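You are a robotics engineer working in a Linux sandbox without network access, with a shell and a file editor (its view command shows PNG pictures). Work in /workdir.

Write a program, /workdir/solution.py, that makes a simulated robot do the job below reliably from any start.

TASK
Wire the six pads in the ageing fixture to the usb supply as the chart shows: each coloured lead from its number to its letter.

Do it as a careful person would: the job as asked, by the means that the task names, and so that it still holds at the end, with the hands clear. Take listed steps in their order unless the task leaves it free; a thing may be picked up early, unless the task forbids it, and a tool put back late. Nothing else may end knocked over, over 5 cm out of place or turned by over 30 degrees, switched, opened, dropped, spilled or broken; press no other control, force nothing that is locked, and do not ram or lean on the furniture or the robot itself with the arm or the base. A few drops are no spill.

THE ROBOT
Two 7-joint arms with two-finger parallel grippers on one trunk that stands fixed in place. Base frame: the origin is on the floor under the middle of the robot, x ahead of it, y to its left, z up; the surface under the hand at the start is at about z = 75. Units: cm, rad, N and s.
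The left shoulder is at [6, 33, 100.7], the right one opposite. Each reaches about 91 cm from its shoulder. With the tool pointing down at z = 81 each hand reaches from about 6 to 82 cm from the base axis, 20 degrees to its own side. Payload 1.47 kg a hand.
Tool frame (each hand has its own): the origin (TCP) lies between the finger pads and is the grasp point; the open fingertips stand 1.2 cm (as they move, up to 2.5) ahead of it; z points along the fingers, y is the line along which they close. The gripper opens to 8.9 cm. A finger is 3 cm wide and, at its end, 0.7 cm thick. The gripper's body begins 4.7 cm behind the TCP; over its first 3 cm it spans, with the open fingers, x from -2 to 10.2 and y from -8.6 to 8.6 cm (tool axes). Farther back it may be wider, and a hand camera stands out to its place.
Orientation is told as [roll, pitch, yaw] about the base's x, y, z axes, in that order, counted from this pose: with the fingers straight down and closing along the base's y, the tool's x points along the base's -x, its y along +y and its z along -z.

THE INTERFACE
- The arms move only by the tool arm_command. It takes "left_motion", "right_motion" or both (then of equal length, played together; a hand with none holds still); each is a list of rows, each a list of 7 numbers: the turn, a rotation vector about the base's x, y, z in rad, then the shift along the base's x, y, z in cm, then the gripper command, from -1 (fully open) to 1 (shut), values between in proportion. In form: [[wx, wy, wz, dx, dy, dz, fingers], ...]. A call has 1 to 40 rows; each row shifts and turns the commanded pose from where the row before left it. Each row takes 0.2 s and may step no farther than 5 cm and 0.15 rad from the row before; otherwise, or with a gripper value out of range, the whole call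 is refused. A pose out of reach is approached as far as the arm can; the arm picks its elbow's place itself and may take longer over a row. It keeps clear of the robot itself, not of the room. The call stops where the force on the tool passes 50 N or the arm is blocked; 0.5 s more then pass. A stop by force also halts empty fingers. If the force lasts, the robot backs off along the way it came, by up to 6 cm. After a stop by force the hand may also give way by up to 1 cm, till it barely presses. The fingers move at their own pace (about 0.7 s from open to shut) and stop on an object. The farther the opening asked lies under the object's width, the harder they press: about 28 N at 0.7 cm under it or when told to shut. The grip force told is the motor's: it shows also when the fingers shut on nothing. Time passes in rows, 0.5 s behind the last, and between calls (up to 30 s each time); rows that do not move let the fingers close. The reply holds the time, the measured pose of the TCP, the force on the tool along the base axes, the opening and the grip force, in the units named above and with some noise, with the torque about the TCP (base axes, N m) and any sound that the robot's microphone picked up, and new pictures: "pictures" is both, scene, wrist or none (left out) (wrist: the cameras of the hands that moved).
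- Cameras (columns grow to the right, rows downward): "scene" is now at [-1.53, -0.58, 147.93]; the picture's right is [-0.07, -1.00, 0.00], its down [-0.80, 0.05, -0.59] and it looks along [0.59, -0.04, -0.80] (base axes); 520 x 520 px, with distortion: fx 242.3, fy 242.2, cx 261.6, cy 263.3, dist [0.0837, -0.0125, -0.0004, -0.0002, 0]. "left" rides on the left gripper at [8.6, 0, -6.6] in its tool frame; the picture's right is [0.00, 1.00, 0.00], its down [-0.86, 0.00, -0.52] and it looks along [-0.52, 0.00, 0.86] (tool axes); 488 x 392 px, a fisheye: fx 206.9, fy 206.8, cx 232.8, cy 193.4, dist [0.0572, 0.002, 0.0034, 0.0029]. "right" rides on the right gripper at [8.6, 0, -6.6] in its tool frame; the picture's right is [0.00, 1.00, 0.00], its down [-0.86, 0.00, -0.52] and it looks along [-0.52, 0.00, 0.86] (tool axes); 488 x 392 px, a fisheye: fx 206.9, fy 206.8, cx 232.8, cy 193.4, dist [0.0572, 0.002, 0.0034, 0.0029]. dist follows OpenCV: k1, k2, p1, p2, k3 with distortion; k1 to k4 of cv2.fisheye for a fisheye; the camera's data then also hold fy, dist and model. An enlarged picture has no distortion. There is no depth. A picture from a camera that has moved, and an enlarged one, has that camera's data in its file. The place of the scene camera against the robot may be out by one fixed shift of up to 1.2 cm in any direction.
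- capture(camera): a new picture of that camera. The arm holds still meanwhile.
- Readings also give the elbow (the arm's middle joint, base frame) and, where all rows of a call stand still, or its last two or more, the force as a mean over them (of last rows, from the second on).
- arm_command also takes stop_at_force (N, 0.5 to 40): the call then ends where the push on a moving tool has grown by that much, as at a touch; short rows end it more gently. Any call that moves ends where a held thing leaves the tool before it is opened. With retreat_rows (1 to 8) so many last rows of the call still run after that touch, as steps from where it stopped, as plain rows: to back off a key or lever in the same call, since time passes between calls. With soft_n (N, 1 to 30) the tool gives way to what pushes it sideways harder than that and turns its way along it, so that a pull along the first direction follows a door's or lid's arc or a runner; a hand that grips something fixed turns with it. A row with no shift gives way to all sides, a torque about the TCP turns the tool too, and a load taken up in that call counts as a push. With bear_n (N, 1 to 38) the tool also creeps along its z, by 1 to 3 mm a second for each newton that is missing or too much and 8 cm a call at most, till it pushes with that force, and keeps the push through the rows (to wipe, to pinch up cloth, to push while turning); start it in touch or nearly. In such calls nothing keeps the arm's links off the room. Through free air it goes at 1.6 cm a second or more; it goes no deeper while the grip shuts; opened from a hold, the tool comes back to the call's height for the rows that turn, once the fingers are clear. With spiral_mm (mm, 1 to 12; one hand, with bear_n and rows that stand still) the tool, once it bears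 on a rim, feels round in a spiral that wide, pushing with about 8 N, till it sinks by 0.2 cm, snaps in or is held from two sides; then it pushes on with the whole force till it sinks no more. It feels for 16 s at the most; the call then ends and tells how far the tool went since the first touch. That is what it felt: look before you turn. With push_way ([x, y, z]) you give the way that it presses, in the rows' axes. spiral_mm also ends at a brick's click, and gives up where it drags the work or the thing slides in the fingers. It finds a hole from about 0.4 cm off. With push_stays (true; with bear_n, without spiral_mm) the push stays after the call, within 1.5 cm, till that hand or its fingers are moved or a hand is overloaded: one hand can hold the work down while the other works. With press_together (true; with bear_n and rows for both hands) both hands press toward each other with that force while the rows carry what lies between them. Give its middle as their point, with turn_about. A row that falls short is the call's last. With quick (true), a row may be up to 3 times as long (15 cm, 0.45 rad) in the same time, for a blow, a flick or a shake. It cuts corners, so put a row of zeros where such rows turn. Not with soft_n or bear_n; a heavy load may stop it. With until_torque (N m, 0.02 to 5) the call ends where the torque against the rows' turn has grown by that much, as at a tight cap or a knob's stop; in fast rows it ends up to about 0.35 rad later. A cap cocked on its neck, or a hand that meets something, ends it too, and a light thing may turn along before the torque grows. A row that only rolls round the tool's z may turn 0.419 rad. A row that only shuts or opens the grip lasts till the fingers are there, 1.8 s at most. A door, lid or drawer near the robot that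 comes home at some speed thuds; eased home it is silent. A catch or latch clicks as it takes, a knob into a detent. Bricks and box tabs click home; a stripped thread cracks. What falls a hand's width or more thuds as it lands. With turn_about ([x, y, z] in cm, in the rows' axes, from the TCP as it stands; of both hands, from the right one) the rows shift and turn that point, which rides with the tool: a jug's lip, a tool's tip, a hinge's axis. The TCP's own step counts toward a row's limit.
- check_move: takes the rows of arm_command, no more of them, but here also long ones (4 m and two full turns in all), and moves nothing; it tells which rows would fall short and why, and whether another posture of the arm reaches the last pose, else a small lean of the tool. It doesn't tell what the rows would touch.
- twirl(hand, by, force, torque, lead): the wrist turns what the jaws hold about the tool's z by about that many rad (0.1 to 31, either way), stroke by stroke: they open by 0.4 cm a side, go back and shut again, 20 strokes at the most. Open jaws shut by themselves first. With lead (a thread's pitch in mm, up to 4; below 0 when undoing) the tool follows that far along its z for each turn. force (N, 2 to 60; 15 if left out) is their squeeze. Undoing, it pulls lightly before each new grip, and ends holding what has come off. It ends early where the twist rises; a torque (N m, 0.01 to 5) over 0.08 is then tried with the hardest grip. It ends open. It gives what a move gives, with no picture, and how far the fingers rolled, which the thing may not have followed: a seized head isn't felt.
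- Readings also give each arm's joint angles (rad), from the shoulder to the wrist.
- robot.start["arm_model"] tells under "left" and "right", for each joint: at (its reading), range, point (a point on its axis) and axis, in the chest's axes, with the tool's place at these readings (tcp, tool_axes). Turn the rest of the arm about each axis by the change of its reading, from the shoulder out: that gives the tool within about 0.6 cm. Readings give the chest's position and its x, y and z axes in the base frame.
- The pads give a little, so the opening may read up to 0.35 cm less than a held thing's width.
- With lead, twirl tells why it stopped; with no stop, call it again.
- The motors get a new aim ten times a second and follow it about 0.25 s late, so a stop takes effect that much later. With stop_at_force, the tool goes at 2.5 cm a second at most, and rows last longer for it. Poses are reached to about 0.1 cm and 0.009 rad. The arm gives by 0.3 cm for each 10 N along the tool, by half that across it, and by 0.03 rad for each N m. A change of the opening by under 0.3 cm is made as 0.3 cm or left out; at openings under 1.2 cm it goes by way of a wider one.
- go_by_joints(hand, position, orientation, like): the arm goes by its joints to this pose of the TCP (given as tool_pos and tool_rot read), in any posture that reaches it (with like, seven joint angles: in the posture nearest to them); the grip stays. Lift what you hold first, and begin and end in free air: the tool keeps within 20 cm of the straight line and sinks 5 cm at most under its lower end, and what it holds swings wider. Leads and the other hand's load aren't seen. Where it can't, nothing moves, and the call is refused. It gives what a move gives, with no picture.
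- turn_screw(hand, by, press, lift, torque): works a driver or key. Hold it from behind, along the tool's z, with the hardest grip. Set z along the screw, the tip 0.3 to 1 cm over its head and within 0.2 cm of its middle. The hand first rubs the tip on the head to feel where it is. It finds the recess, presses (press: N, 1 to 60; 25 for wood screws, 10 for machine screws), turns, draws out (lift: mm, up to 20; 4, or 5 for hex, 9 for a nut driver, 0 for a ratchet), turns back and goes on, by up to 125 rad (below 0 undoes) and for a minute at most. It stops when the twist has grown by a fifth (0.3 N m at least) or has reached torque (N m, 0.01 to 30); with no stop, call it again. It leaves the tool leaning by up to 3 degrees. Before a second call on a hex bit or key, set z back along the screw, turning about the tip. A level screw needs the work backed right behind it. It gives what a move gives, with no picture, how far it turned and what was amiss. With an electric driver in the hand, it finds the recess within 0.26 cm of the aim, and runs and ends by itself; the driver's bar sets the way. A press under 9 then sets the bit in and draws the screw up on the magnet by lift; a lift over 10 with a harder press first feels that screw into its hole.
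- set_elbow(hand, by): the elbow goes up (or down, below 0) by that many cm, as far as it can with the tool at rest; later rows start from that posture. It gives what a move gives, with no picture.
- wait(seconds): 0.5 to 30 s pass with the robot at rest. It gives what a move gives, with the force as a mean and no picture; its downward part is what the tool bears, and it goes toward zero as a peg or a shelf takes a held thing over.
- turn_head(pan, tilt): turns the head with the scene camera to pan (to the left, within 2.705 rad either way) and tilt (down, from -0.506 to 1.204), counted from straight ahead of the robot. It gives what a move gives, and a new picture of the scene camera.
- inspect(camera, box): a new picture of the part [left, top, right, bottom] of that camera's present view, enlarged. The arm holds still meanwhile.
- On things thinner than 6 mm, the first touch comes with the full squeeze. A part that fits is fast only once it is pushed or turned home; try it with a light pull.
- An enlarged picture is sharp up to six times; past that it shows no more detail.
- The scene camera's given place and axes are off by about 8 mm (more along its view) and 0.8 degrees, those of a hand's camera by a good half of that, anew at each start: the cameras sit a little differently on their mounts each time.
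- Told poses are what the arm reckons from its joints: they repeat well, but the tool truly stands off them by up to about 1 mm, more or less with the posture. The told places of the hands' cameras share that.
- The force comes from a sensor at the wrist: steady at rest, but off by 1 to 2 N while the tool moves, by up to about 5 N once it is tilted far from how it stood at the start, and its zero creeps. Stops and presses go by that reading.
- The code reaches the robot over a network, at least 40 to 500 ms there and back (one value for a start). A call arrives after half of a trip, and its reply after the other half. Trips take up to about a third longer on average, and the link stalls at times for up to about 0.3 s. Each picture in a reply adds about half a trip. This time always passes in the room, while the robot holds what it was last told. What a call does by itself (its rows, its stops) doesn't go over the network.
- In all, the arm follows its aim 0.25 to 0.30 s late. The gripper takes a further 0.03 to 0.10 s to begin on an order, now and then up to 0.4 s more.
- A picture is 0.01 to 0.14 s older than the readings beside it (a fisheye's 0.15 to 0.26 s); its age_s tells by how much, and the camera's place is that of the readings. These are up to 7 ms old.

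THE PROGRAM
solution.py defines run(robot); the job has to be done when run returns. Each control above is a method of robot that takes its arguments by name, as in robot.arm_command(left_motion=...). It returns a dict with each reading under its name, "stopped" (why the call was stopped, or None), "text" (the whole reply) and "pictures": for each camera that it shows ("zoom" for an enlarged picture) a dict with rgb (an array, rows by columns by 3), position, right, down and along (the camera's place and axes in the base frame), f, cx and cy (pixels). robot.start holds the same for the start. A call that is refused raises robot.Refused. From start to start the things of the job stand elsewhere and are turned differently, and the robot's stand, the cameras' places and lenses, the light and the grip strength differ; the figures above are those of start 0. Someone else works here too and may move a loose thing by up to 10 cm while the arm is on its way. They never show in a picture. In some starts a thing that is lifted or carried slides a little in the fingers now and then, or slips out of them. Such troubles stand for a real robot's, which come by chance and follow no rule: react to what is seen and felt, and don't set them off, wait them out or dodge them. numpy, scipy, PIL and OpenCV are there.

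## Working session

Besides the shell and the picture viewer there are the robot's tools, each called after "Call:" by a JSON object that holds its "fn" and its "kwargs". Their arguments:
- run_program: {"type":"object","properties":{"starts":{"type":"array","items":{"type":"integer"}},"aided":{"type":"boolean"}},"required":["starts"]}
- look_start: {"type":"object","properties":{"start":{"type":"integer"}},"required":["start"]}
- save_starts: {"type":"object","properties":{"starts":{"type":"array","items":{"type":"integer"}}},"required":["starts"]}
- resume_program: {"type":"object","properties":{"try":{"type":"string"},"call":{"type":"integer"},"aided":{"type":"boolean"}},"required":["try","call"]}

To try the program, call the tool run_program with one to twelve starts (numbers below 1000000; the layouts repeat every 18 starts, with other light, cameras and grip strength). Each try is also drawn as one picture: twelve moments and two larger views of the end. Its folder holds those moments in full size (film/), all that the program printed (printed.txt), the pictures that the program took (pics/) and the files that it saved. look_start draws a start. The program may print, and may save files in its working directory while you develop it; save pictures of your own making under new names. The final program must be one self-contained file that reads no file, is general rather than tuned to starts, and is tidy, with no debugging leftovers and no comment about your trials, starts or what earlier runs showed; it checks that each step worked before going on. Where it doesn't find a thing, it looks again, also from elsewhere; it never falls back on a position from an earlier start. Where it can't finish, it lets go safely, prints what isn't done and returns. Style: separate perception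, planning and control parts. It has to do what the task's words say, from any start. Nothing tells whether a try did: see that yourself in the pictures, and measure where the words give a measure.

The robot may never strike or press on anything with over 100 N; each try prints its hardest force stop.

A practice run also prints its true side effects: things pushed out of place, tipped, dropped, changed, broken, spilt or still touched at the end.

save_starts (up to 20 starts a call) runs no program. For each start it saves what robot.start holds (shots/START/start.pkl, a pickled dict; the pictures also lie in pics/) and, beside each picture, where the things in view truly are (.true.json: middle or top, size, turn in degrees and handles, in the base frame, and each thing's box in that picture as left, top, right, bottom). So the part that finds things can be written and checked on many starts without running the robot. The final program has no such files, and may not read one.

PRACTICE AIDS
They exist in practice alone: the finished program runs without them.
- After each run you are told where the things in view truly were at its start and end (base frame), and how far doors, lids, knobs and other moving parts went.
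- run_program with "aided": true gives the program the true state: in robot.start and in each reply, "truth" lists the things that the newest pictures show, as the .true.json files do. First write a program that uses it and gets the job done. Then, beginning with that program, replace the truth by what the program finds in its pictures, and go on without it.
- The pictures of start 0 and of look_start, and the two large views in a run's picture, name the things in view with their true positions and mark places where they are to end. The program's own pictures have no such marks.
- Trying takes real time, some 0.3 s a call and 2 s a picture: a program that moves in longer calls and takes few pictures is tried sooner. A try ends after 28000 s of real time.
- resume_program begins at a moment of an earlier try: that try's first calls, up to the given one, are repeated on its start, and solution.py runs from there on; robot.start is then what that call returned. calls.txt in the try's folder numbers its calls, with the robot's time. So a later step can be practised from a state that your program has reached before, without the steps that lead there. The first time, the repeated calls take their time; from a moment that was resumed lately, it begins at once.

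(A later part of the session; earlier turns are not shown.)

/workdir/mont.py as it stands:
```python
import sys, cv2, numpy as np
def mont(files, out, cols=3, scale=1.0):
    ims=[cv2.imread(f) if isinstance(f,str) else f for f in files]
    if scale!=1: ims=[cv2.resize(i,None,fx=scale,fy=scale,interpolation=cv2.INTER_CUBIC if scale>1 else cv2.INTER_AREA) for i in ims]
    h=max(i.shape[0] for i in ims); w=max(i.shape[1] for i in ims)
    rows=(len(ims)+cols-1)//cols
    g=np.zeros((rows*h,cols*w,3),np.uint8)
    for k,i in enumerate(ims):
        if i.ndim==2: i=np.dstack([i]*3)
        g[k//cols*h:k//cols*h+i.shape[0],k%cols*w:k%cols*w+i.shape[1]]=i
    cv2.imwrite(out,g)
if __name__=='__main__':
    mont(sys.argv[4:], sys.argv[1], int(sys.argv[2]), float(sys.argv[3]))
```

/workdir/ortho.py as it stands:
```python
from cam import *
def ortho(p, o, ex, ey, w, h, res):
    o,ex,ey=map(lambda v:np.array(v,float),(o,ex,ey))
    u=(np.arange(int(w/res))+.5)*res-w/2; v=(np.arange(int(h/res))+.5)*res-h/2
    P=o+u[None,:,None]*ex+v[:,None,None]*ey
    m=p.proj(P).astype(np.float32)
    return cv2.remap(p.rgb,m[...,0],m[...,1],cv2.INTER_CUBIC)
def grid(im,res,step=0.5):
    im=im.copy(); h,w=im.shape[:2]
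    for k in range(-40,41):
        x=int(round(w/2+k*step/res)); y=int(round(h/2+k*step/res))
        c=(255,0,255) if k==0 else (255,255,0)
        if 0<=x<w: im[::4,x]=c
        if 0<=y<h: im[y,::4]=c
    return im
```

Call:
{"fn": "run_program", "kwargs": {"starts": [0,1,2,3,4,5,6,7,8]}}

```text
start 0: the program ran to its end; ended at 7 s after 5 calls; force stops 0; side effects: none; picture: runs/007_start0/film.png
truly, at the start (base frame, cm): red test lead middle [50.3, 7.9, 75.2]; wide red plug middle [52.2, -7.4, 75.4], turned -168.0 degrees; small red plug middle [56.3, -6.5, 75.4], turned -168.0 degrees; yellow test lead middle [35.0, -20.1, 75.2]; wide yellow plug middle [37.8, -4.8, 75.4], turned -18.0 degrees; small yellow plug middle [41.8, -6.1, 75.4], turned -18.0 degrees; blue test lead middle [57.2, -34.3, 75.2]; wide blue plug middle [54.6, -19.9, 75.4], turned 18.0 degrees; small blue plug middle [58.6, -18.6, 75.4], turned 18.0 degrees; white test lead middle [53.9, 22.0, 75.2]; wide white plug middle [54.0, 6.5, 75.4], turned -172.0 degrees; small white plug middle [58.2, 7.1, 75.4], turned -172.0 degrees; black test lead middle [37.7, 21.1, 75.2]; wide black plug middle [39.7, 5.7, 75.4], turned -165.0 degrees; small black plug middle [43.8, 6.8, 75.4], turned -165.0 degrees; orange test lead middle [40.1, -28.9, 75.2]
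truly, at the end (base frame, cm): red test lead middle [50.3, 7.9, 75.2]; wide red plug middle [52.2, -7.4, 75.4], turned -168.0 degrees; small red plug middle [56.3, -6.5, 75.4], turned -168.0 degrees; yellow test lead middle [35.0, -20.1, 75.2]; wide yellow plug middle [37.8, -4.8, 75.4], turned -18.0 degrees; small yellow plug middle [41.8, -6.1, 75.4], turned -18.0 degrees; blue test lead middle [57.2, -34.3, 75.2]; wide blue plug middle [54.6, -19.9, 75.4], turned 18.0 degrees; small blue plug middle [58.6, -18.6, 75.4], turned 18.0 degrees; white test lead middle [53.9, 22.0, 75.2]; wide white plug middle [54.0, 6.5, 75.4], turned -172.0 degrees; small white plug middle [58.2, 7.1, 75.4], turned -172.0 degrees; black test lead middle [37.7, 21.1, 75.2]; wide black plug middle [39.7, 5.7, 75.4], turned -165.0 degrees; small black plug middle [43.8, 6.8, 75.4], turned -165.0 degrees; orange test lead middle [40.1, -28.9, 75.2]
time: 4.0
left_tool_pos: [27.97, 51.98, 104.97]
left_tool_rot: [-0.005, 0.0, 0.3]
left_wrist_force: [-0.1, 0.3, -0.2]
left_wrist_torque: [-0.04, 0.0, 0.0]
left_gripper_width: 8.87
left_grip_force: 0.2
left_joint angles: [0.628, -1.138, -0.749, 2.304, -0.679, 1.784, -2.756]
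left_elbow: [-12.11, 50.62, 116.52]
right_tool_pos: [27.9, -51.99, 104.94]
right_tool_rot: [0.0, 0.002, -0.302]
right_wrist_force: [0.1, 0.0, 0.2]
right_wrist_torque: [-0.02, 0.03, -0.01]
right_gripper_width: 8.87
right_grip_force: 0.2
right_joint angles: [0.504, -1.044, -0.723, 2.32, -0.614, 1.705, -2.845]
right_elbow: [-12.69, -47.3, 118.89]
left joints allow a turn about the tool's z of: [1.047, -6.283]
right joints allow a turn about the tool's z of: [6.283, -1.047]
chest position: [-0.01, 0.02, 100.7]
chest axes: [[1.0, 0.0, 0.0001], [0.0, 1.0, 0.0], [-0.0001, 0.0, 1.0]]
head pan, tilt: [-0.066, 0.935]
{'stopped': None, 'text': 'left hand would fall short: row 3, 4 (row 3: the arm is stretched; short by 7.6 cm and 0.0 rad; another posture of the arm reaches the last pose)', 'left hand would fall short': 'row 3, 4 (row 3: the arm is stretched; short by 7.6 cm and 0.0 rad; another posture of the arm reaches the last pose)', 'pictures': {}}

start 1: the program ran to its end; ended at 5 s after 5 calls; force stops 0; side effects: none; picture: runs/007_start1/film.png
truly, at the start (base frame, cm): red test lead middle [54.8, 1.9, 75.3]; wide red plug middle [52.6, -13.7, 75.4], turned -179.0 degrees; small red plug middle [56.9, -13.2, 75.4], turned 179.0 degrees; yellow test lead middle [39.3, -34.4, 75.2]; wide yellow plug middle [36.4, -19.2, 75.4], turned 3.0 degrees; small yellow plug middle [40.6, -18.9, 75.4], turned 3.0 degrees; blue test lead middle [55.3, -35.9, 75.3]; wide blue plug middle [55.9, -20.3, 75.4], turned -11.0 degrees; small blue plug middle [60.2, -21.3, 75.4], turned -11.0 degrees; white test lead middle [58.4, 9.2, 75.3]; wide white plug middle [54.7, -5.8, 75.4], turned 171.0 degrees; small white plug middle [58.9, -6.3, 75.4],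 turned 175.0 degrees; black test lead middle [54.1, 6.3, 75.4]; wide black plug middle [42.7, -5.3, 75.4], turned 144.0 degrees; small black plug middle [47.4, -6.8, 75.5], turned 140.0 degrees; orange test lead middle [53.3, -43.1, 75.3]
truly, at the end (base frame, cm): red test lead middle [54.8, 1.9, 75.3]; wide red plug middle [52.6, -13.7, 75.4], turned -179.0 degrees; small red plug middle [56.9, -13.2, 75.4], turned 179.0 degrees; yellow test lead middle [39.3, -34.4, 75.2]; wide yellow plug middle [36.4, -19.2, 75.4], turned 3.0 degrees; small yellow plug middle [40.6, -18.9, 75.4], turned 3.0 degrees; blue test lead middle [55.3, -35.9, 75.3]; wide blue plug middle [55.9, -20.3, 75.4], turned -11.0 degrees; small blue plug middle [60.2, -21.3, 75.4], turned -11.0 degrees; white test lead middle [58.4, 9.2, 75.3]; wide white plug middle [54.7, -5.8, 75.4], turned 171.0 degrees; small white plug middle [58.9, -6.3, 75.4], turned 175.0 degrees; black test lead middle [54.1, 6.3, 75.4]; wide black plug middle [42.7, -5.3, 75.4], turned 144.0 degrees; small black plug middle [47.4, -6.8, 75.5], turned 140.0 degrees; orange test lead middle [53.3, -43.1, 75.3]
time: 3.9
left_tool_pos: [28.05, 51.97, 105.02]
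left_tool_rot: [0.0, 0.0, 0.293]
left_wrist_force: [0.2, 0.2, -0.3]
left_wrist_torque: [-0.02, 0.02, 0.01]
left_gripper_width: 8.88
left_grip_force: 0.0
left_joint angles: [0.487, -1.025, -0.717, 2.32, -0.6, 1.689, -2.868]
left_elbow: [-12.7, 46.81, 119.3]
right_tool_pos: [28.0, -52.07, 105.0]
right_tool_rot: [0.003, 0.005, -0.3]
right_wrist_force: [0.3, -0.1, -0.2]
right_wrist_torque: [0.0, 0.03, 0.0]
right_gripper_width: 8.88
right_grip_force: 0.2
right_joint angles: [0.724, -1.21, -0.759, 2.288, -0.73, 1.857, -2.688]
right_elbow: [-11.1, -53.0, 114.59]
left joints allow a turn about the tool's z of: [1.047, -6.283]
right joints allow a turn about the tool's z of: [6.283, -1.047]
chest position: [0.01, -0.03, 100.71]
chest axes: [[1.0, 0.0, 0.0], [0.0, 1.0, 0.0001], [0.0, -0.0001, 1.0]]
head pan, tilt: [-0.227, 0.895]
{'stopped': None, 'text': 'left hand would fall short: row 3, 4 (row 3: the arm is stretched; short by 7.6 cm and 0.0 rad; another posture of the arm reaches the last pose)', 'left hand would fall short': 'row 3, 4 (row 3: the arm is stretched; short by 7.6 cm and 0.0 rad; another posture of the arm reaches the last pose)', 'pictures': {}}

start 2: the program ran to its end; ended at 5 s after 5 calls; force stops 0; side effects: none; picture: runs/007_start2/film.png
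truly, at the start (base frame, cm): red test lead middle [52.7, 21.9, 75.4]; wide red plug middle [45.5, 7.9, 75.4], turned 160.0 degrees; small red plug middle [49.6, 7.1, 75.4], turned 160.0 degrees; yellow test lead middle [41.6, -23.8, 75.2]; wide yellow plug middle [39.0, -8.5, 75.4], turned 2.0 degrees; small yellow plug middle [43.2, -8.4, 75.4], turned 2.0 degrees; blue test lead middle [56.3, -26.4, 75.2]; wide blue plug middle [56.2, -10.6, 75.4], turned -23.0 degrees; small blue plug middle [60.1, -12.2, 75.4], turned -23.0 degrees; white test lead middle [56.2, 18.2, 75.2]; wide white plug middle [55.7, 3.1, 75.4], turned 178.0 degrees; small white plug middle [59.9, 2.9, 75.4], turned -173.0 degrees; black test lead middle [40.8, 23.5, 75.2]; wide black plug middle [35.6, 8.9, 75.4], turned 168.0 degrees; small black plug middle [39.7, 8.1, 75.4], turned 168.0 degrees; orange test lead middle [50.8, -32.4, 75.2]
truly, at the end (base frame, cm): red test lead middle [52.7, 21.9, 75.4]; wide red plug middle [45.5, 7.9, 75.4], turned 160.0 degrees; small red plug middle [49.6, 7.1, 75.4], turned 160.0 degrees; yellow test lead middle [41.6, -23.8, 75.2]; wide yellow plug middle [39.0, -8.5, 75.4], turned 2.0 degrees; small yellow plug middle [43.2, -8.4, 75.4], turned 2.0 degrees; blue test lead middle [56.3, -26.4, 75.2]; wide blue plug middle [56.2, -10.6, 75.4], turned -23.0 degrees; small blue plug middle [60.1, -12.2, 75.4], turned -23.0 degrees; white test lead middle [56.2, 18.2, 75.2]; wide white plug middle [55.7, 3.1, 75.4], turned 178.0 degrees; small white plug middle [59.9, 2.9, 75.4], turned -173.0 degrees; black test lead middle [40.8, 23.5, 75.2]; wide black plug middle [35.6, 8.9, 75.4], turned 168.0 degrees; small black plug middle [39.7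, 8.1, 75.4], turned 168.0 degrees; orange test lead middle [50.8, -32.4, 75.2]
time: 3.8
left_tool_pos: [27.97, 52.06, 105.01]
left_tool_rot: [0.0, 0.0, 0.299]
left_wrist_force: [-0.1, 0.0, 0.3]
left_wrist_torque: [0.0, 0.0, 0.0]
left_gripper_width: 8.87
left_grip_force: 0.1
left_joint angles: [0.483, -1.026, -0.717, 2.32, -0.602, 1.691, -2.866]
left_elbow: [-12.82, 46.81, 119.31]
right_tool_pos: [27.9, -51.98, 104.98]
right_tool_rot: [0.0, 0.002, -0.298]
right_wrist_force: [0.0, 0.0, 0.0]
right_wrist_torque: [-0.01, 0.0, 0.01]
right_gripper_width: 8.87
right_grip_force: 0.1
right_joint angles: [0.719, -1.213, -0.754, 2.293, -0.731, 1.855, -2.688]
right_elbow: [-11.29, -52.91, 114.51]
left joints allow a turn about the tool's z of: [1.047, -6.283]
right joints allow a turn about the tool's z of: [6.283, -1.047]
chest position: [-0.02, 0.02, 100.71]
chest axes: [[1.0, 0.0, 0.0], [0.0, 1.0, 0.0], [0.0, 0.0, 1.0]]
head pan, tilt: [-0.012, 0.908]
{'stopped': None, 'text': 'left hand would fall short: row 3, 4 (row 3: the arm is stretched; short by 7.4 cm and 0.0 rad; another posture of the arm reaches the last pose)', 'left hand would fall short': 'row 3, 4 (row 3: the arm is stretched; short by 7.4 cm and 0.0 rad; another posture of the arm reaches the last pose)', 'pictures': {}}

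start 3: the program ran to its end; ended at 7 s after 5 calls; force stops 0; side effects: none; picture: runs/007_start3/film.png
truly, at the start (base frame, cm): red test lead middle [34.7, 18.9, 75.3]; wide red plug middle [41.4, 5.3, 75.4], turned -146.0 degrees; small red plug middle [44.9, 7.7, 75.4], turned -146.0 degrees; yellow test lead middle [39.3, -29.7, 75.2]; wide yellow plug middle [32.1, -16.0, 75.4], turned 20.0 degrees; small yellow plug middle [36.1, -14.6, 75.4], turned 20.0 degrees; blue test lead middle [52.6, -21.6, 75.2]; wide blue plug middle [50.8, -6.9, 75.4], turned 13.0 degrees; small blue plug middle [54.9, -5.9, 75.4], turned 13.0 degrees; white test lead middle [54.8, 22.5, 75.2]; wide white plug middle [51.9, 7.3, 75.4], turned 177.0 degrees; small white plug middle [56.1, 7.0, 75.4], turned 177.0 degrees; black test lead middle [44.0, 28.2, 75.2]; wide black plug middle [33.9, 16.4, 75.4], turned 147.0 degrees; small black plug middle [37.4, 14.1, 75.4], turned 147.0 degrees; orange test lead middle [38.2, -22.5, 75.3]
truly, at the end (base frame, cm): red test lead middle [34.7, 18.9, 75.3]; wide red plug middle [41.4, 5.3, 75.4], turned -146.0 degrees; small red plug middle [44.9, 7.7, 75.4], turned -146.0 degrees; yellow test lead middle [39.3, -29.7, 75.2]; wide yellow plug middle [32.1, -16.0, 75.4], turned 20.0 degrees; small yellow plug middle [36.1, -14.6, 75.4], turned 20.0 degrees; blue test lead middle [52.6, -21.6, 75.2]; wide blue plug middle [50.8, -6.9, 75.4], turned 13.0 degrees; small blue plug middle [54.9, -5.9, 75.4], turned 13.0 degrees; white test lead middle [54.8, 22.5, 75.2]; wide white plug middle [51.9, 7.3, 75.4], turned 177.0 degrees; small white plug middle [56.1, 7.0, 75.4], turned 177.0 degrees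; black test lead middle [44.0, 28.2, 75.2]; wide black plug middle [33.9, 16.4, 75.4], turned 147.0 degrees; small black plug middle [37.4, 14.1, 75.4], turned 147.0 degrees; orange test lead middle [38.2, -22.5, 75.3]
time: 4.1
left_tool_pos: [28.07, 52.02, 105.05]
left_tool_rot: [0.003, -0.002, 0.302]
left_wrist_force: [0.1, -0.3, -0.1]
left_wrist_torque: [0.04, 0.0, 0.01]
left_gripper_width: 8.88
left_grip_force: 0.1
left_joint angles: [0.766, -1.246, -0.756, 2.286, -0.756, 1.888, -2.649]
left_elbow: [-10.61, 53.99, 113.69]
right_tool_pos: [28.05, -52.1, 105.01]
right_tool_rot: [0.002, -0.004, -0.295]
right_wrist_force: [0.3, -0.2, 0.1]
right_wrist_torque: [0.04, 0.05, 0.01]
right_gripper_width: 8.88
right_grip_force: 0.1
right_joint angles: [0.614, -1.126, -0.747, 2.306, -0.675, 1.772, -2.773]
right_elbow: [-12.19, -50.19, 116.8]
left joints allow a turn about the tool's z of: [1.047, -6.283]
right joints allow a turn about the tool's z of: [6.283, -1.047]
chest position: [-0.01, 0.01, 100.67]
chest axes: [[1.0, 0.0, -0.0001], [0.0, 1.0, 0.0], [0.0001, 0.0, 1.0]]
head pan, tilt: [-0.07, 0.857]
{'stopped': None, 'text': 'left hand would fall short: row 3, 4 (row 3: the arm is stretched; short by 7.5 cm and 0.0 rad; another posture of the arm reaches the last pose)', 'left hand would fall short': 'row 3, 4 (row 3: the arm is stretched; short by 7.5 cm and 0.0 rad; another posture of the arm reaches the last pose)', 'pictures': {}}

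start 4: the program ran to its end; ended at 6 s after 5 calls; force stops 0; side effects: none; picture: runs/007_start4/film.png
truly, at the start (base frame, cm): red test lead middle [40.9, 29.9, 75.2]; wide red plug middle [37.8, 14.8, 75.4], turned 176.0 degrees; small red plug middle [42.0, 14.5, 75.4], turned 176.0 degrees; yellow test lead middle [36.9, -33.7, 75.2]; wide yellow plug middle [26.8, -22.0, 75.4], turned 33.0 degrees; small yellow plug middle [30.4, -19.7, 75.4], turned 33.0 degrees; blue test lead middle [48.1, -34.9, 75.2]; wide blue plug middle [43.8, -20.0, 75.4], turned 8.0 degrees; small blue plug middle [48.0, -19.4, 75.4], turned 8.0 degrees; white test lead middle [48.1, 28.4, 75.2]; wide white plug middle [46.0, 14.1, 75.4], turned 161.0 degrees; small white plug middle [50.0, 12.7, 75.4], turned 161.0 degrees; black test lead middle [32.8, 16.4, 75.2]; wide black plug middle [29.2, 1.3, 75.4], turned 174.0 degrees; small black plug middle [33.4, 0.9, 75.4], turned 174.0 degrees; orange test lead middle [45.4, -27.1, 75.3]
truly, at the end (base frame, cm): red test lead middle [40.9, 29.9, 75.2]; wide red plug middle [37.8, 14.8, 75.4], turned 176.0 degrees; small red plug middle [42.0, 14.5, 75.4], turned 176.0 degrees; yellow test lead middle [36.9, -33.7, 75.2]; wide yellow plug middle [26.8, -22.0, 75.4], turned 33.0 degrees; small yellow plug middle [30.4, -19.7, 75.4], turned 33.0 degrees; blue test lead middle [48.1, -34.9, 75.2]; wide blue plug middle [43.8, -20.0, 75.4], turned 8.0 degrees; small blue plug middle [48.0, -19.4, 75.4], turned 8.0 degrees; white test lead middle [48.1, 28.4, 75.2]; wide white plug middle [46.0, 14.1, 75.4], turned 161.0 degrees; small white plug middle [50.0, 12.7, 75.4], turned 161.0 degrees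; black test lead middle [32.8, 16.4, 75.2]; wide black plug middle [29.2, 1.3, 75.4], turned 174.0 degrees; small black plug middle [33.4, 0.9, 75.4], turned 174.0 degrees; orange test lead middle [45.4, -27.1, 75.3]
time: 3.9
left_tool_pos: [27.93, 51.94, 104.99]
left_tool_rot: [-0.007, 0.0, 0.297]
left_wrist_force: [0.0, 0.2, 0.1]
left_wrist_torque: [-0.03, 0.01, 0.0]
left_gripper_width: 8.87
left_grip_force: 0.1
left_joint angles: [0.637, -1.147, -0.749, 2.304, -0.684, 1.791, -2.752]
left_elbow: [-12.09, 50.8, 116.19]
right_tool_pos: [28.04, -51.97, 105.0]
right_tool_rot: [0.005, -0.002, -0.302]
right_wrist_force: [-0.6, -0.2, 0.2]
right_wrist_torque: [0.04, -0.08, 0.0]
right_gripper_width: 8.87
right_grip_force: 0.0
right_joint angles: [0.752, -1.239, -0.757, 2.288, -0.745, 1.874, -2.662]
right_elbow: [-10.91, -53.7, 113.8]
left joints allow a turn about the tool's z of: [1.047, -6.283]
right joints allow a turn about the tool's z of: [6.283, -1.047]
chest position: [0.0, 0.01, 100.7]
chest axes: [[1.0, 0.0, 0.0001], [0.0, 1.0, -0.0001], [-0.0001, 0.0001, 1.0]]
head pan, tilt: [-0.049, 0.998]
{'stopped': None, 'text': 'left hand would fall short: row 3, 4 (row 3: the arm is stretched; short by 7.4 cm and 0.0 rad; another posture of the arm reaches the last pose)', 'left hand would fall short': 'row 3, 4 (row 3: the arm is stretched; short by 7.4 cm and 0.0 rad; another posture of the arm reaches the last pose)', 'pictures': {}}

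start 5: the program ran to its end; ended at 6 s after 5 calls; force stops 0; side effects: none; picture: runs/007_start5/film.png
truly, at the start (base frame, cm): red test lead middle [40.0, 21.8, 75.3]; wide red plug middle [41.2, 6.6, 75.6], turned -169.0 degrees; small red plug middle [45.1, 7.0, 75.5], turned -167.0 degrees; yellow test lead middle [32.7, -20.2, 75.2]; wide yellow plug middle [36.2, -5.2, 75.4], turned -20.0 degrees; small yellow plug middle [40.1, -6.6, 75.4], turned -19.0 degrees; blue test lead middle [51.5, -30.2, 75.2]; wide blue plug middle [49.7, -14.8, 75.4], turned -1.0 degrees; small blue plug middle [53.9, -14.9, 75.4], turned -1.0 degrees; white test lead middle [53.0, 18.4, 75.3]; wide white plug middle [51.6, 3.7, 75.4], turned 168.0 degrees; small white plug middle [55.7, 2.8, 75.4], turned 168.0 degrees; black test lead middle [42.4, 15.2, 75.3]; wide black plug middle [32.1, 3.7, 75.4], turned 146.0 degrees; small black plug middle [35.6, 1.3, 75.4], turned 146.0 degrees; orange test lead middle [33.4, -27.9, 75.3]
truly, at the end (base frame, cm): red test lead middle [40.0, 21.8, 75.3]; wide red plug middle [41.2, 6.6, 75.6], turned -169.0 degrees; small red plug middle [45.1, 7.0, 75.5], turned -167.0 degrees; yellow test lead middle [32.7, -20.2, 75.2]; wide yellow plug middle [36.2, -5.2, 75.4], turned -20.0 degrees; small yellow plug middle [40.1, -6.6, 75.4], turned -19.0 degrees; blue test lead middle [51.5, -30.2, 75.2]; wide blue plug middle [49.7, -14.8, 75.4], turned -1.0 degrees; small blue plug middle [53.9, -14.9, 75.4], turned -1.0 degrees; white test lead middle [53.0, 18.4, 75.3]; wide white plug middle [51.6, 3.7, 75.4], turned 168.0 degrees; small white plug middle [55.7, 2.8, 75.4], turned 168.0 degrees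; black test lead middle [42.4, 15.2, 75.3]; wide black plug middle [32.1, 3.7, 75.4], turned 146.0 degrees; small black plug middle [35.6, 1.3, 75.4], turned 146.0 degrees; orange test lead middle [33.4, -27.9, 75.3]
time: 4.0
left_tool_pos: [27.93, 52.11, 105.0]
left_tool_rot: [0.0, 0.0, 0.299]
left_wrist_force: [-0.2, 0.0, 0.0]
left_wrist_torque: [0.02, -0.04, 0.0]
left_gripper_width: 8.9
left_grip_force: 0.2
left_joint angles: [0.661, -1.166, -0.752, 2.3, -0.702, 1.812, -2.735]
left_elbow: [-11.91, 51.39, 115.79]
right_tool_pos: [28.07, -52.07, 104.98]
right_tool_rot: [0.0, 0.0, -0.296]
right_wrist_force: [-0.1, -0.3, 0.1]
right_wrist_torque: [0.05, -0.02, 0.0]
right_gripper_width: 8.9
right_grip_force: 0.0
right_joint angles: [0.529, -1.054, -0.73, 2.314, -0.627, 1.714, -2.836]
right_elbow: [-12.59, -47.91, 118.6]
left joints allow a turn about the tool's z of: [1.047, -6.283]
right joints allow a turn about the tool's z of: [6.283, -1.047]
chest position: [0.01, 0.01, 100.71]
chest axes: [[1.0, 0.0, -0.0001], [0.0, 1.0, 0.0], [0.0001, 0.0, 1.0]]
head pan, tilt: [-0.063, 0.834]
{'stopped': None, 'text': 'left hand would fall short: row 3, 4 (row 3: the arm is stretched; short by 7.1 cm and 0.0 rad; another posture of the arm reaches the last pose)', 'left hand would fall short': 'row 3, 4 (row 3: the arm is stretched; short by 7.1 cm and 0.0 rad; another posture of the arm reaches the last pose)', 'pictures': {}}

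start 6: the program ran to its end; ended at 4 s after 5 calls; force stops 0; side effects: none; picture: runs/007_start6/film.png
truly, at the start (base frame, cm): red test lead middle [37.2, 34.9, 75.2]; wide red plug middle [39.4, 19.6, 75.4], turned -173.0 degrees; small red plug middle [43.3, 20.7, 75.4], turned -164.0 degrees; yellow test lead middle [36.2, -11.2, 75.2]; wide yellow plug middle [32.6, 2.5, 75.4], turned 28.0 degrees; small yellow plug middle [36.3, 4.5, 75.4], turned 28.0 degrees; blue test lead middle [52.6, -13.3, 75.2]; wide blue plug middle [50.9, 1.4, 75.4], turned 13.0 degrees; small blue plug middle [55.0, 2.3, 75.4], turned 13.0 degrees; white test lead middle [51.7, 26.5, 75.2]; wide white plug middle [50.1, 11.1, 75.4], turned -178.0 degrees; small white plug middle [54.3, 11.2, 75.4], turned -178.0 degrees; black test lead middle [34.4, 29.1, 75.3]; wide black plug middle [30.9, 13.8, 75.4], turned 174.0 degrees; small black plug middle [34.8, 13.8, 75.4], turned 178.0 degrees; orange test lead middle [40.9, -19.2, 75.2]
truly, at the end (base frame, cm): red test lead middle [37.2, 34.9, 75.2]; wide red plug middle [39.4, 19.6, 75.4], turned -173.0 degrees; small red plug middle [43.3, 20.7, 75.4], turned -164.0 degrees; yellow test lead middle [36.2, -11.2, 75.2]; wide yellow plug middle [32.6, 2.5, 75.4], turned 28.0 degrees; small yellow plug middle [36.3, 4.5, 75.4], turned 28.0 degrees; blue test lead middle [52.6, -13.3, 75.2]; wide blue plug middle [50.9, 1.4, 75.4], turned 13.0 degrees; small blue plug middle [55.0, 2.3, 75.4], turned 13.0 degrees; white test lead middle [51.7, 26.5, 75.2]; wide white plug middle [50.1, 11.1, 75.4], turned -178.0 degrees; small white plug middle [54.3, 11.2, 75.4], turned -178.0 degrees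; black test lead middle [34.4, 29.1, 75.3]; wide black plug middle [30.9, 13.8, 75.4], turned 174.0 degrees; small black plug middle [34.8, 13.8, 75.4], turned 178.0 degrees; orange test lead middle [40.9, -19.2, 75.2]
time: 3.8
left_tool_pos: [28.04, 51.95, 104.89]
left_tool_rot: [-0.002, 0.002, 0.299]
left_wrist_force: [0.3, 0.1, 0.3]
left_wrist_torque: [-0.01, 0.06, -0.01]
left_gripper_width: 8.88
left_grip_force: 0.0
left_joint angles: [-1.456, -0.778, 0.511, 2.358, 0.353, 1.501, 2.339]
left_elbow: [6.6, 15.51, 124.79]
right_tool_pos: [27.86, -52.12, 104.93]
right_tool_rot: [0.005, -0.002, -0.298]
right_wrist_force: [0.0, -0.4, 0.0]
right_wrist_torque: [0.06, 0.02, 0.0]
right_gripper_width: 8.88
right_grip_force: 0.1
right_joint angles: [0.302, -0.916, -0.656, 2.34, -0.501, 1.595, -2.993]
right_elbow: [-12.8, -42.2, 121.81]
left joints allow a turn about the tool's z of: [6.283, -1.745]
right joints allow a turn about the tool's z of: [6.283, -1.047]
chest position: [-0.02, -0.0, 100.7]
chest axes: [[1.0, 0.0, 0.0001], [0.0, 1.0, 0.0], [-0.0001, 0.0, 1.0]]
head pan, tilt: [0.127, 0.935]
{'stopped': None, 'text': 'left hand would fall short: row 1, 2, 3, 4 (row 1: joint 7 at its end (1 is at the shoulder); short by 15.2 cm and 0.0 rad; another posture of the arm reaches the last pose)', 'left hand would fall short': 'row 1, 2, 3, 4 (row 1: joint 7 at its end (1 is at the shoulder); short by 15.2 cm and 0.0 rad; another posture of the arm reaches the last pose)', 'pictures': {}}

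start 7: the program ran to its end; ended at 6 s after 5 calls; force stops 0; side effects: none; picture: runs/007_start7/film.png
truly, at the start (base frame, cm): red test lead middle [43.9, 16.8, 75.4]; wide red plug middle [39.2, 2.3, 75.4], turned 170.0 degrees; small red plug middle [43.3, 1.6, 75.4], turned 170.0 degrees; yellow test lead middle [29.2, -23.5, 75.2]; wide yellow plug middle [25.4, -8.5, 75.4], turned 6.0 degrees; small yellow plug middle [29.6, -8.0, 75.4], turned 6.0 degrees; blue test lead middle [41.8, -24.9, 75.2]; wide blue plug middle [44.6, -9.7, 75.4], turned -18.0 degrees; small blue plug middle [48.6, -11.0, 75.4], turned -18.0 degrees; white test lead middle [38.2, 25.1, 75.3]; wide white plug middle [43.9, 10.8, 75.4], turned -156.0 degrees; small white plug middle [47.6, 12.8, 75.4], turned -153.0 degrees; black test lead middle [32.3, 30.1, 75.3]; wide black plug middle [26.7, 16.0, 75.4], turned 169.0 degrees; small black plug middle [30.5, 14.4, 75.4], turned 167.0 degrees; orange test lead middle [39.7, -23.5, 75.4]
truly, at the end (base frame, cm): red test lead middle [43.9, 16.8, 75.4]; wide red plug middle [39.2, 2.3, 75.4], turned 170.0 degrees; small red plug middle [43.3, 1.6, 75.4], turned 170.0 degrees; yellow test lead middle [29.2, -23.5, 75.2]; wide yellow plug middle [25.4, -8.5, 75.4], turned 6.0 degrees; small yellow plug middle [29.6, -8.0, 75.4], turned 6.0 degrees; blue test lead middle [41.8, -24.9, 75.2]; wide blue plug middle [44.6, -9.7, 75.4], turned -18.0 degrees; small blue plug middle [48.6, -11.0, 75.4], turned -18.0 degrees; white test lead middle [38.2, 25.1, 75.3]; wide white plug middle [43.9, 10.8, 75.4], turned -156.0 degrees; small white plug middle [47.6, 12.8, 75.4], turned -153.0 degrees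; black test lead middle [32.3, 30.1, 75.3]; wide black plug middle [26.7, 16.0, 75.4], turned 169.0 degrees; small black plug middle [30.5, 14.4, 75.4], turned 167.0 degrees; orange test lead middle [39.7, -23.5, 75.4]
time: 3.9
left_tool_pos: [28.02, 51.93, 105.08]
left_tool_rot: [-0.005, 0.005, 0.302]
left_wrist_force: [-0.1, -0.3, 0.2]
left_wrist_torque: [0.05, -0.02, 0.0]
left_gripper_width: 8.89
left_grip_force: 0.0
left_joint angles: [0.829, -1.297, -0.756, 2.272, -0.778, 1.943, -2.604]
left_elbow: [-9.69, 55.49, 112.29]
right_tool_pos: [27.96, -52.09, 105.05]
right_tool_rot: [0.005, -0.002, -0.299]
right_wrist_force: [-0.1, 0.0, 0.1]
right_wrist_torque: [0.0, 0.0, 0.0]
right_gripper_width: 8.89
right_grip_force: 0.0
right_joint angles: [0.499, -1.04, -0.724, 2.318, -0.609, 1.7, -2.855]
right_elbow: [-12.81, -47.21, 118.91]
left joints allow a turn about the tool's z of: [1.047, -6.283]
right joints allow a turn about the tool's z of: [6.283, -1.047]
chest position: [-0.03, -0.0, 100.69]
chest axes: [[1.0, 0.0, 0.0001], [0.0, 1.0, 0.0], [-0.0001, 0.0, 1.0]]
head pan, tilt: [0.072, 0.986]
{'stopped': None, 'text': 'left hand would fall short: row 3, 4 (row 3: the arm is stretched; short by 7.5 cm and 0.0 rad; another posture of the arm reaches the last pose)', 'left hand would fall short': 'row 3, 4 (row 3: the arm is stretched; short by 7.5 cm and 0.0 rad; another posture of the arm reaches the last pose)', 'pictures': {}}

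start 8: the program ran to its end; ended at 5 s after 5 calls; force stops 0; side effects: none; picture: runs/007_start8/film.png
truly, at the start (base frame, cm): red test lead middle [54.3, 18.0, 75.3]; wide red plug middle [51.0, 3.3, 75.4], turned 169.0 degrees; small red plug middle [55.1, 2.5, 75.4], turned 169.0 degrees; yellow test lead middle [28.2, -18.6, 74.9]; wide yellow plug middle [32.6, -3.8, 75.4], turned -24.0 degrees; small yellow plug middle [36.5, -5.5, 75.4], turned -24.0 degrees; blue test lead middle [54.9, -24.9, 75.2]; wide blue plug middle [49.5, -10.4, 75.4], turned 12.0 degrees; small blue plug middle [53.6, -9.5, 75.4], turned 12.0 degrees; white test lead middle [49.2, 34.3, 75.2]; wide white plug middle [49.2, 18.8, 75.4], turned -172.0 degrees; small white plug middle [53.4, 19.3, 75.4], turned -172.0 degrees; black test lead middle [40.6, 28.4, 75.2]; wide black plug middle [34.7, 14.1, 75.4], turned 166.0 degrees; small black plug middle [38.8, 13.0, 75.4], turned 166.0 degrees; orange test lead middle [45.0, -17.9, 75.2]
truly, at the end (base frame, cm): red test lead middle [54.3, 18.0, 75.3]; wide red plug middle [51.0, 3.3, 75.4], turned 169.0 degrees; small red plug middle [55.1, 2.5, 75.4], turned 169.0 degrees; yellow test lead middle [28.2, -18.6, 74.9]; wide yellow plug middle [32.6, -3.8, 75.4], turned -24.0 degrees; small yellow plug middle [36.5, -5.5, 75.4], turned -24.0 degrees; blue test lead middle [54.9, -24.9, 75.2]; wide blue plug middle [49.5, -10.4, 75.4], turned 12.0 degrees; small blue plug middle [53.6, -9.5, 75.4], turned 12.0 degrees; white test lead middle [49.2, 34.3, 75.2]; wide white plug middle [49.2, 18.8, 75.4], turned -172.0 degrees; small white plug middle [53.4, 19.3, 75.4], turned -172.0 degrees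; black test lead middle [40.6, 28.4, 75.2]; wide black plug middle [34.7, 14.1, 75.4], turned 166.0 degrees; small black plug middle [38.8, 13.0, 75.4], turned 166.0 degrees; orange test lead middle [45.0, -17.9, 75.2]
time: 3.9
left_tool_pos: [27.96, 52.03, 104.97]
left_tool_rot: [0.0, -0.003, 0.297]
left_wrist_force: [0.0, -0.7, 0.0]
left_wrist_torque: [0.11, 0.0, 0.0]
left_gripper_width: 8.88
left_grip_force: 0.1
left_joint angles: [0.944, -1.408, -0.733, 2.265, -0.841, 2.046, -2.519]
left_elbow: [-7.69, 58.0, 109.29]
right_tool_pos: [27.92, -52.07, 104.96]
right_tool_rot: [0.002, -0.003, -0.293]
right_wrist_force: [-0.5, 0.5, -0.2]
right_wrist_torque: [-0.07, -0.08, 0.0]
right_gripper_width: 8.88
right_grip_force: 0.0
right_joint angles: [0.499, -1.044, -0.723, 2.321, -0.613, 1.698, -2.859]
right_elbow: [-12.79, -47.19, 118.89]
left joints allow a turn about the tool's z of: [1.047, -6.283]
right joints allow a turn about the tool's z of: [6.283, -1.047]
chest position: [0.01, 0.02, 100.69]
chest axes: [[1.0, 0.0, 0.0], [0.0, 1.0, 0.0], [0.0, 0.0, 1.0]]
head pan, tilt: [0.044, 0.86]
{'stopped': None, 'text': 'left hand would fall short: row 3, 4 (row 3: the arm is stretched; short by 7.1 cm and 0.0 rad; another posture of the arm reaches the last pose)', 'left hand would fall short': 'row 3, 4 (row 3: the arm is stretched; short by 7.1 cm and 0.0 rad; another posture of the arm reaches the last pose)', 'pictures': {}}
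```

```bash
cd /workdir
sed -i "/print(b.last\['text'\])/d; /check_move/d" solution.py
```

```text
(no output)
```

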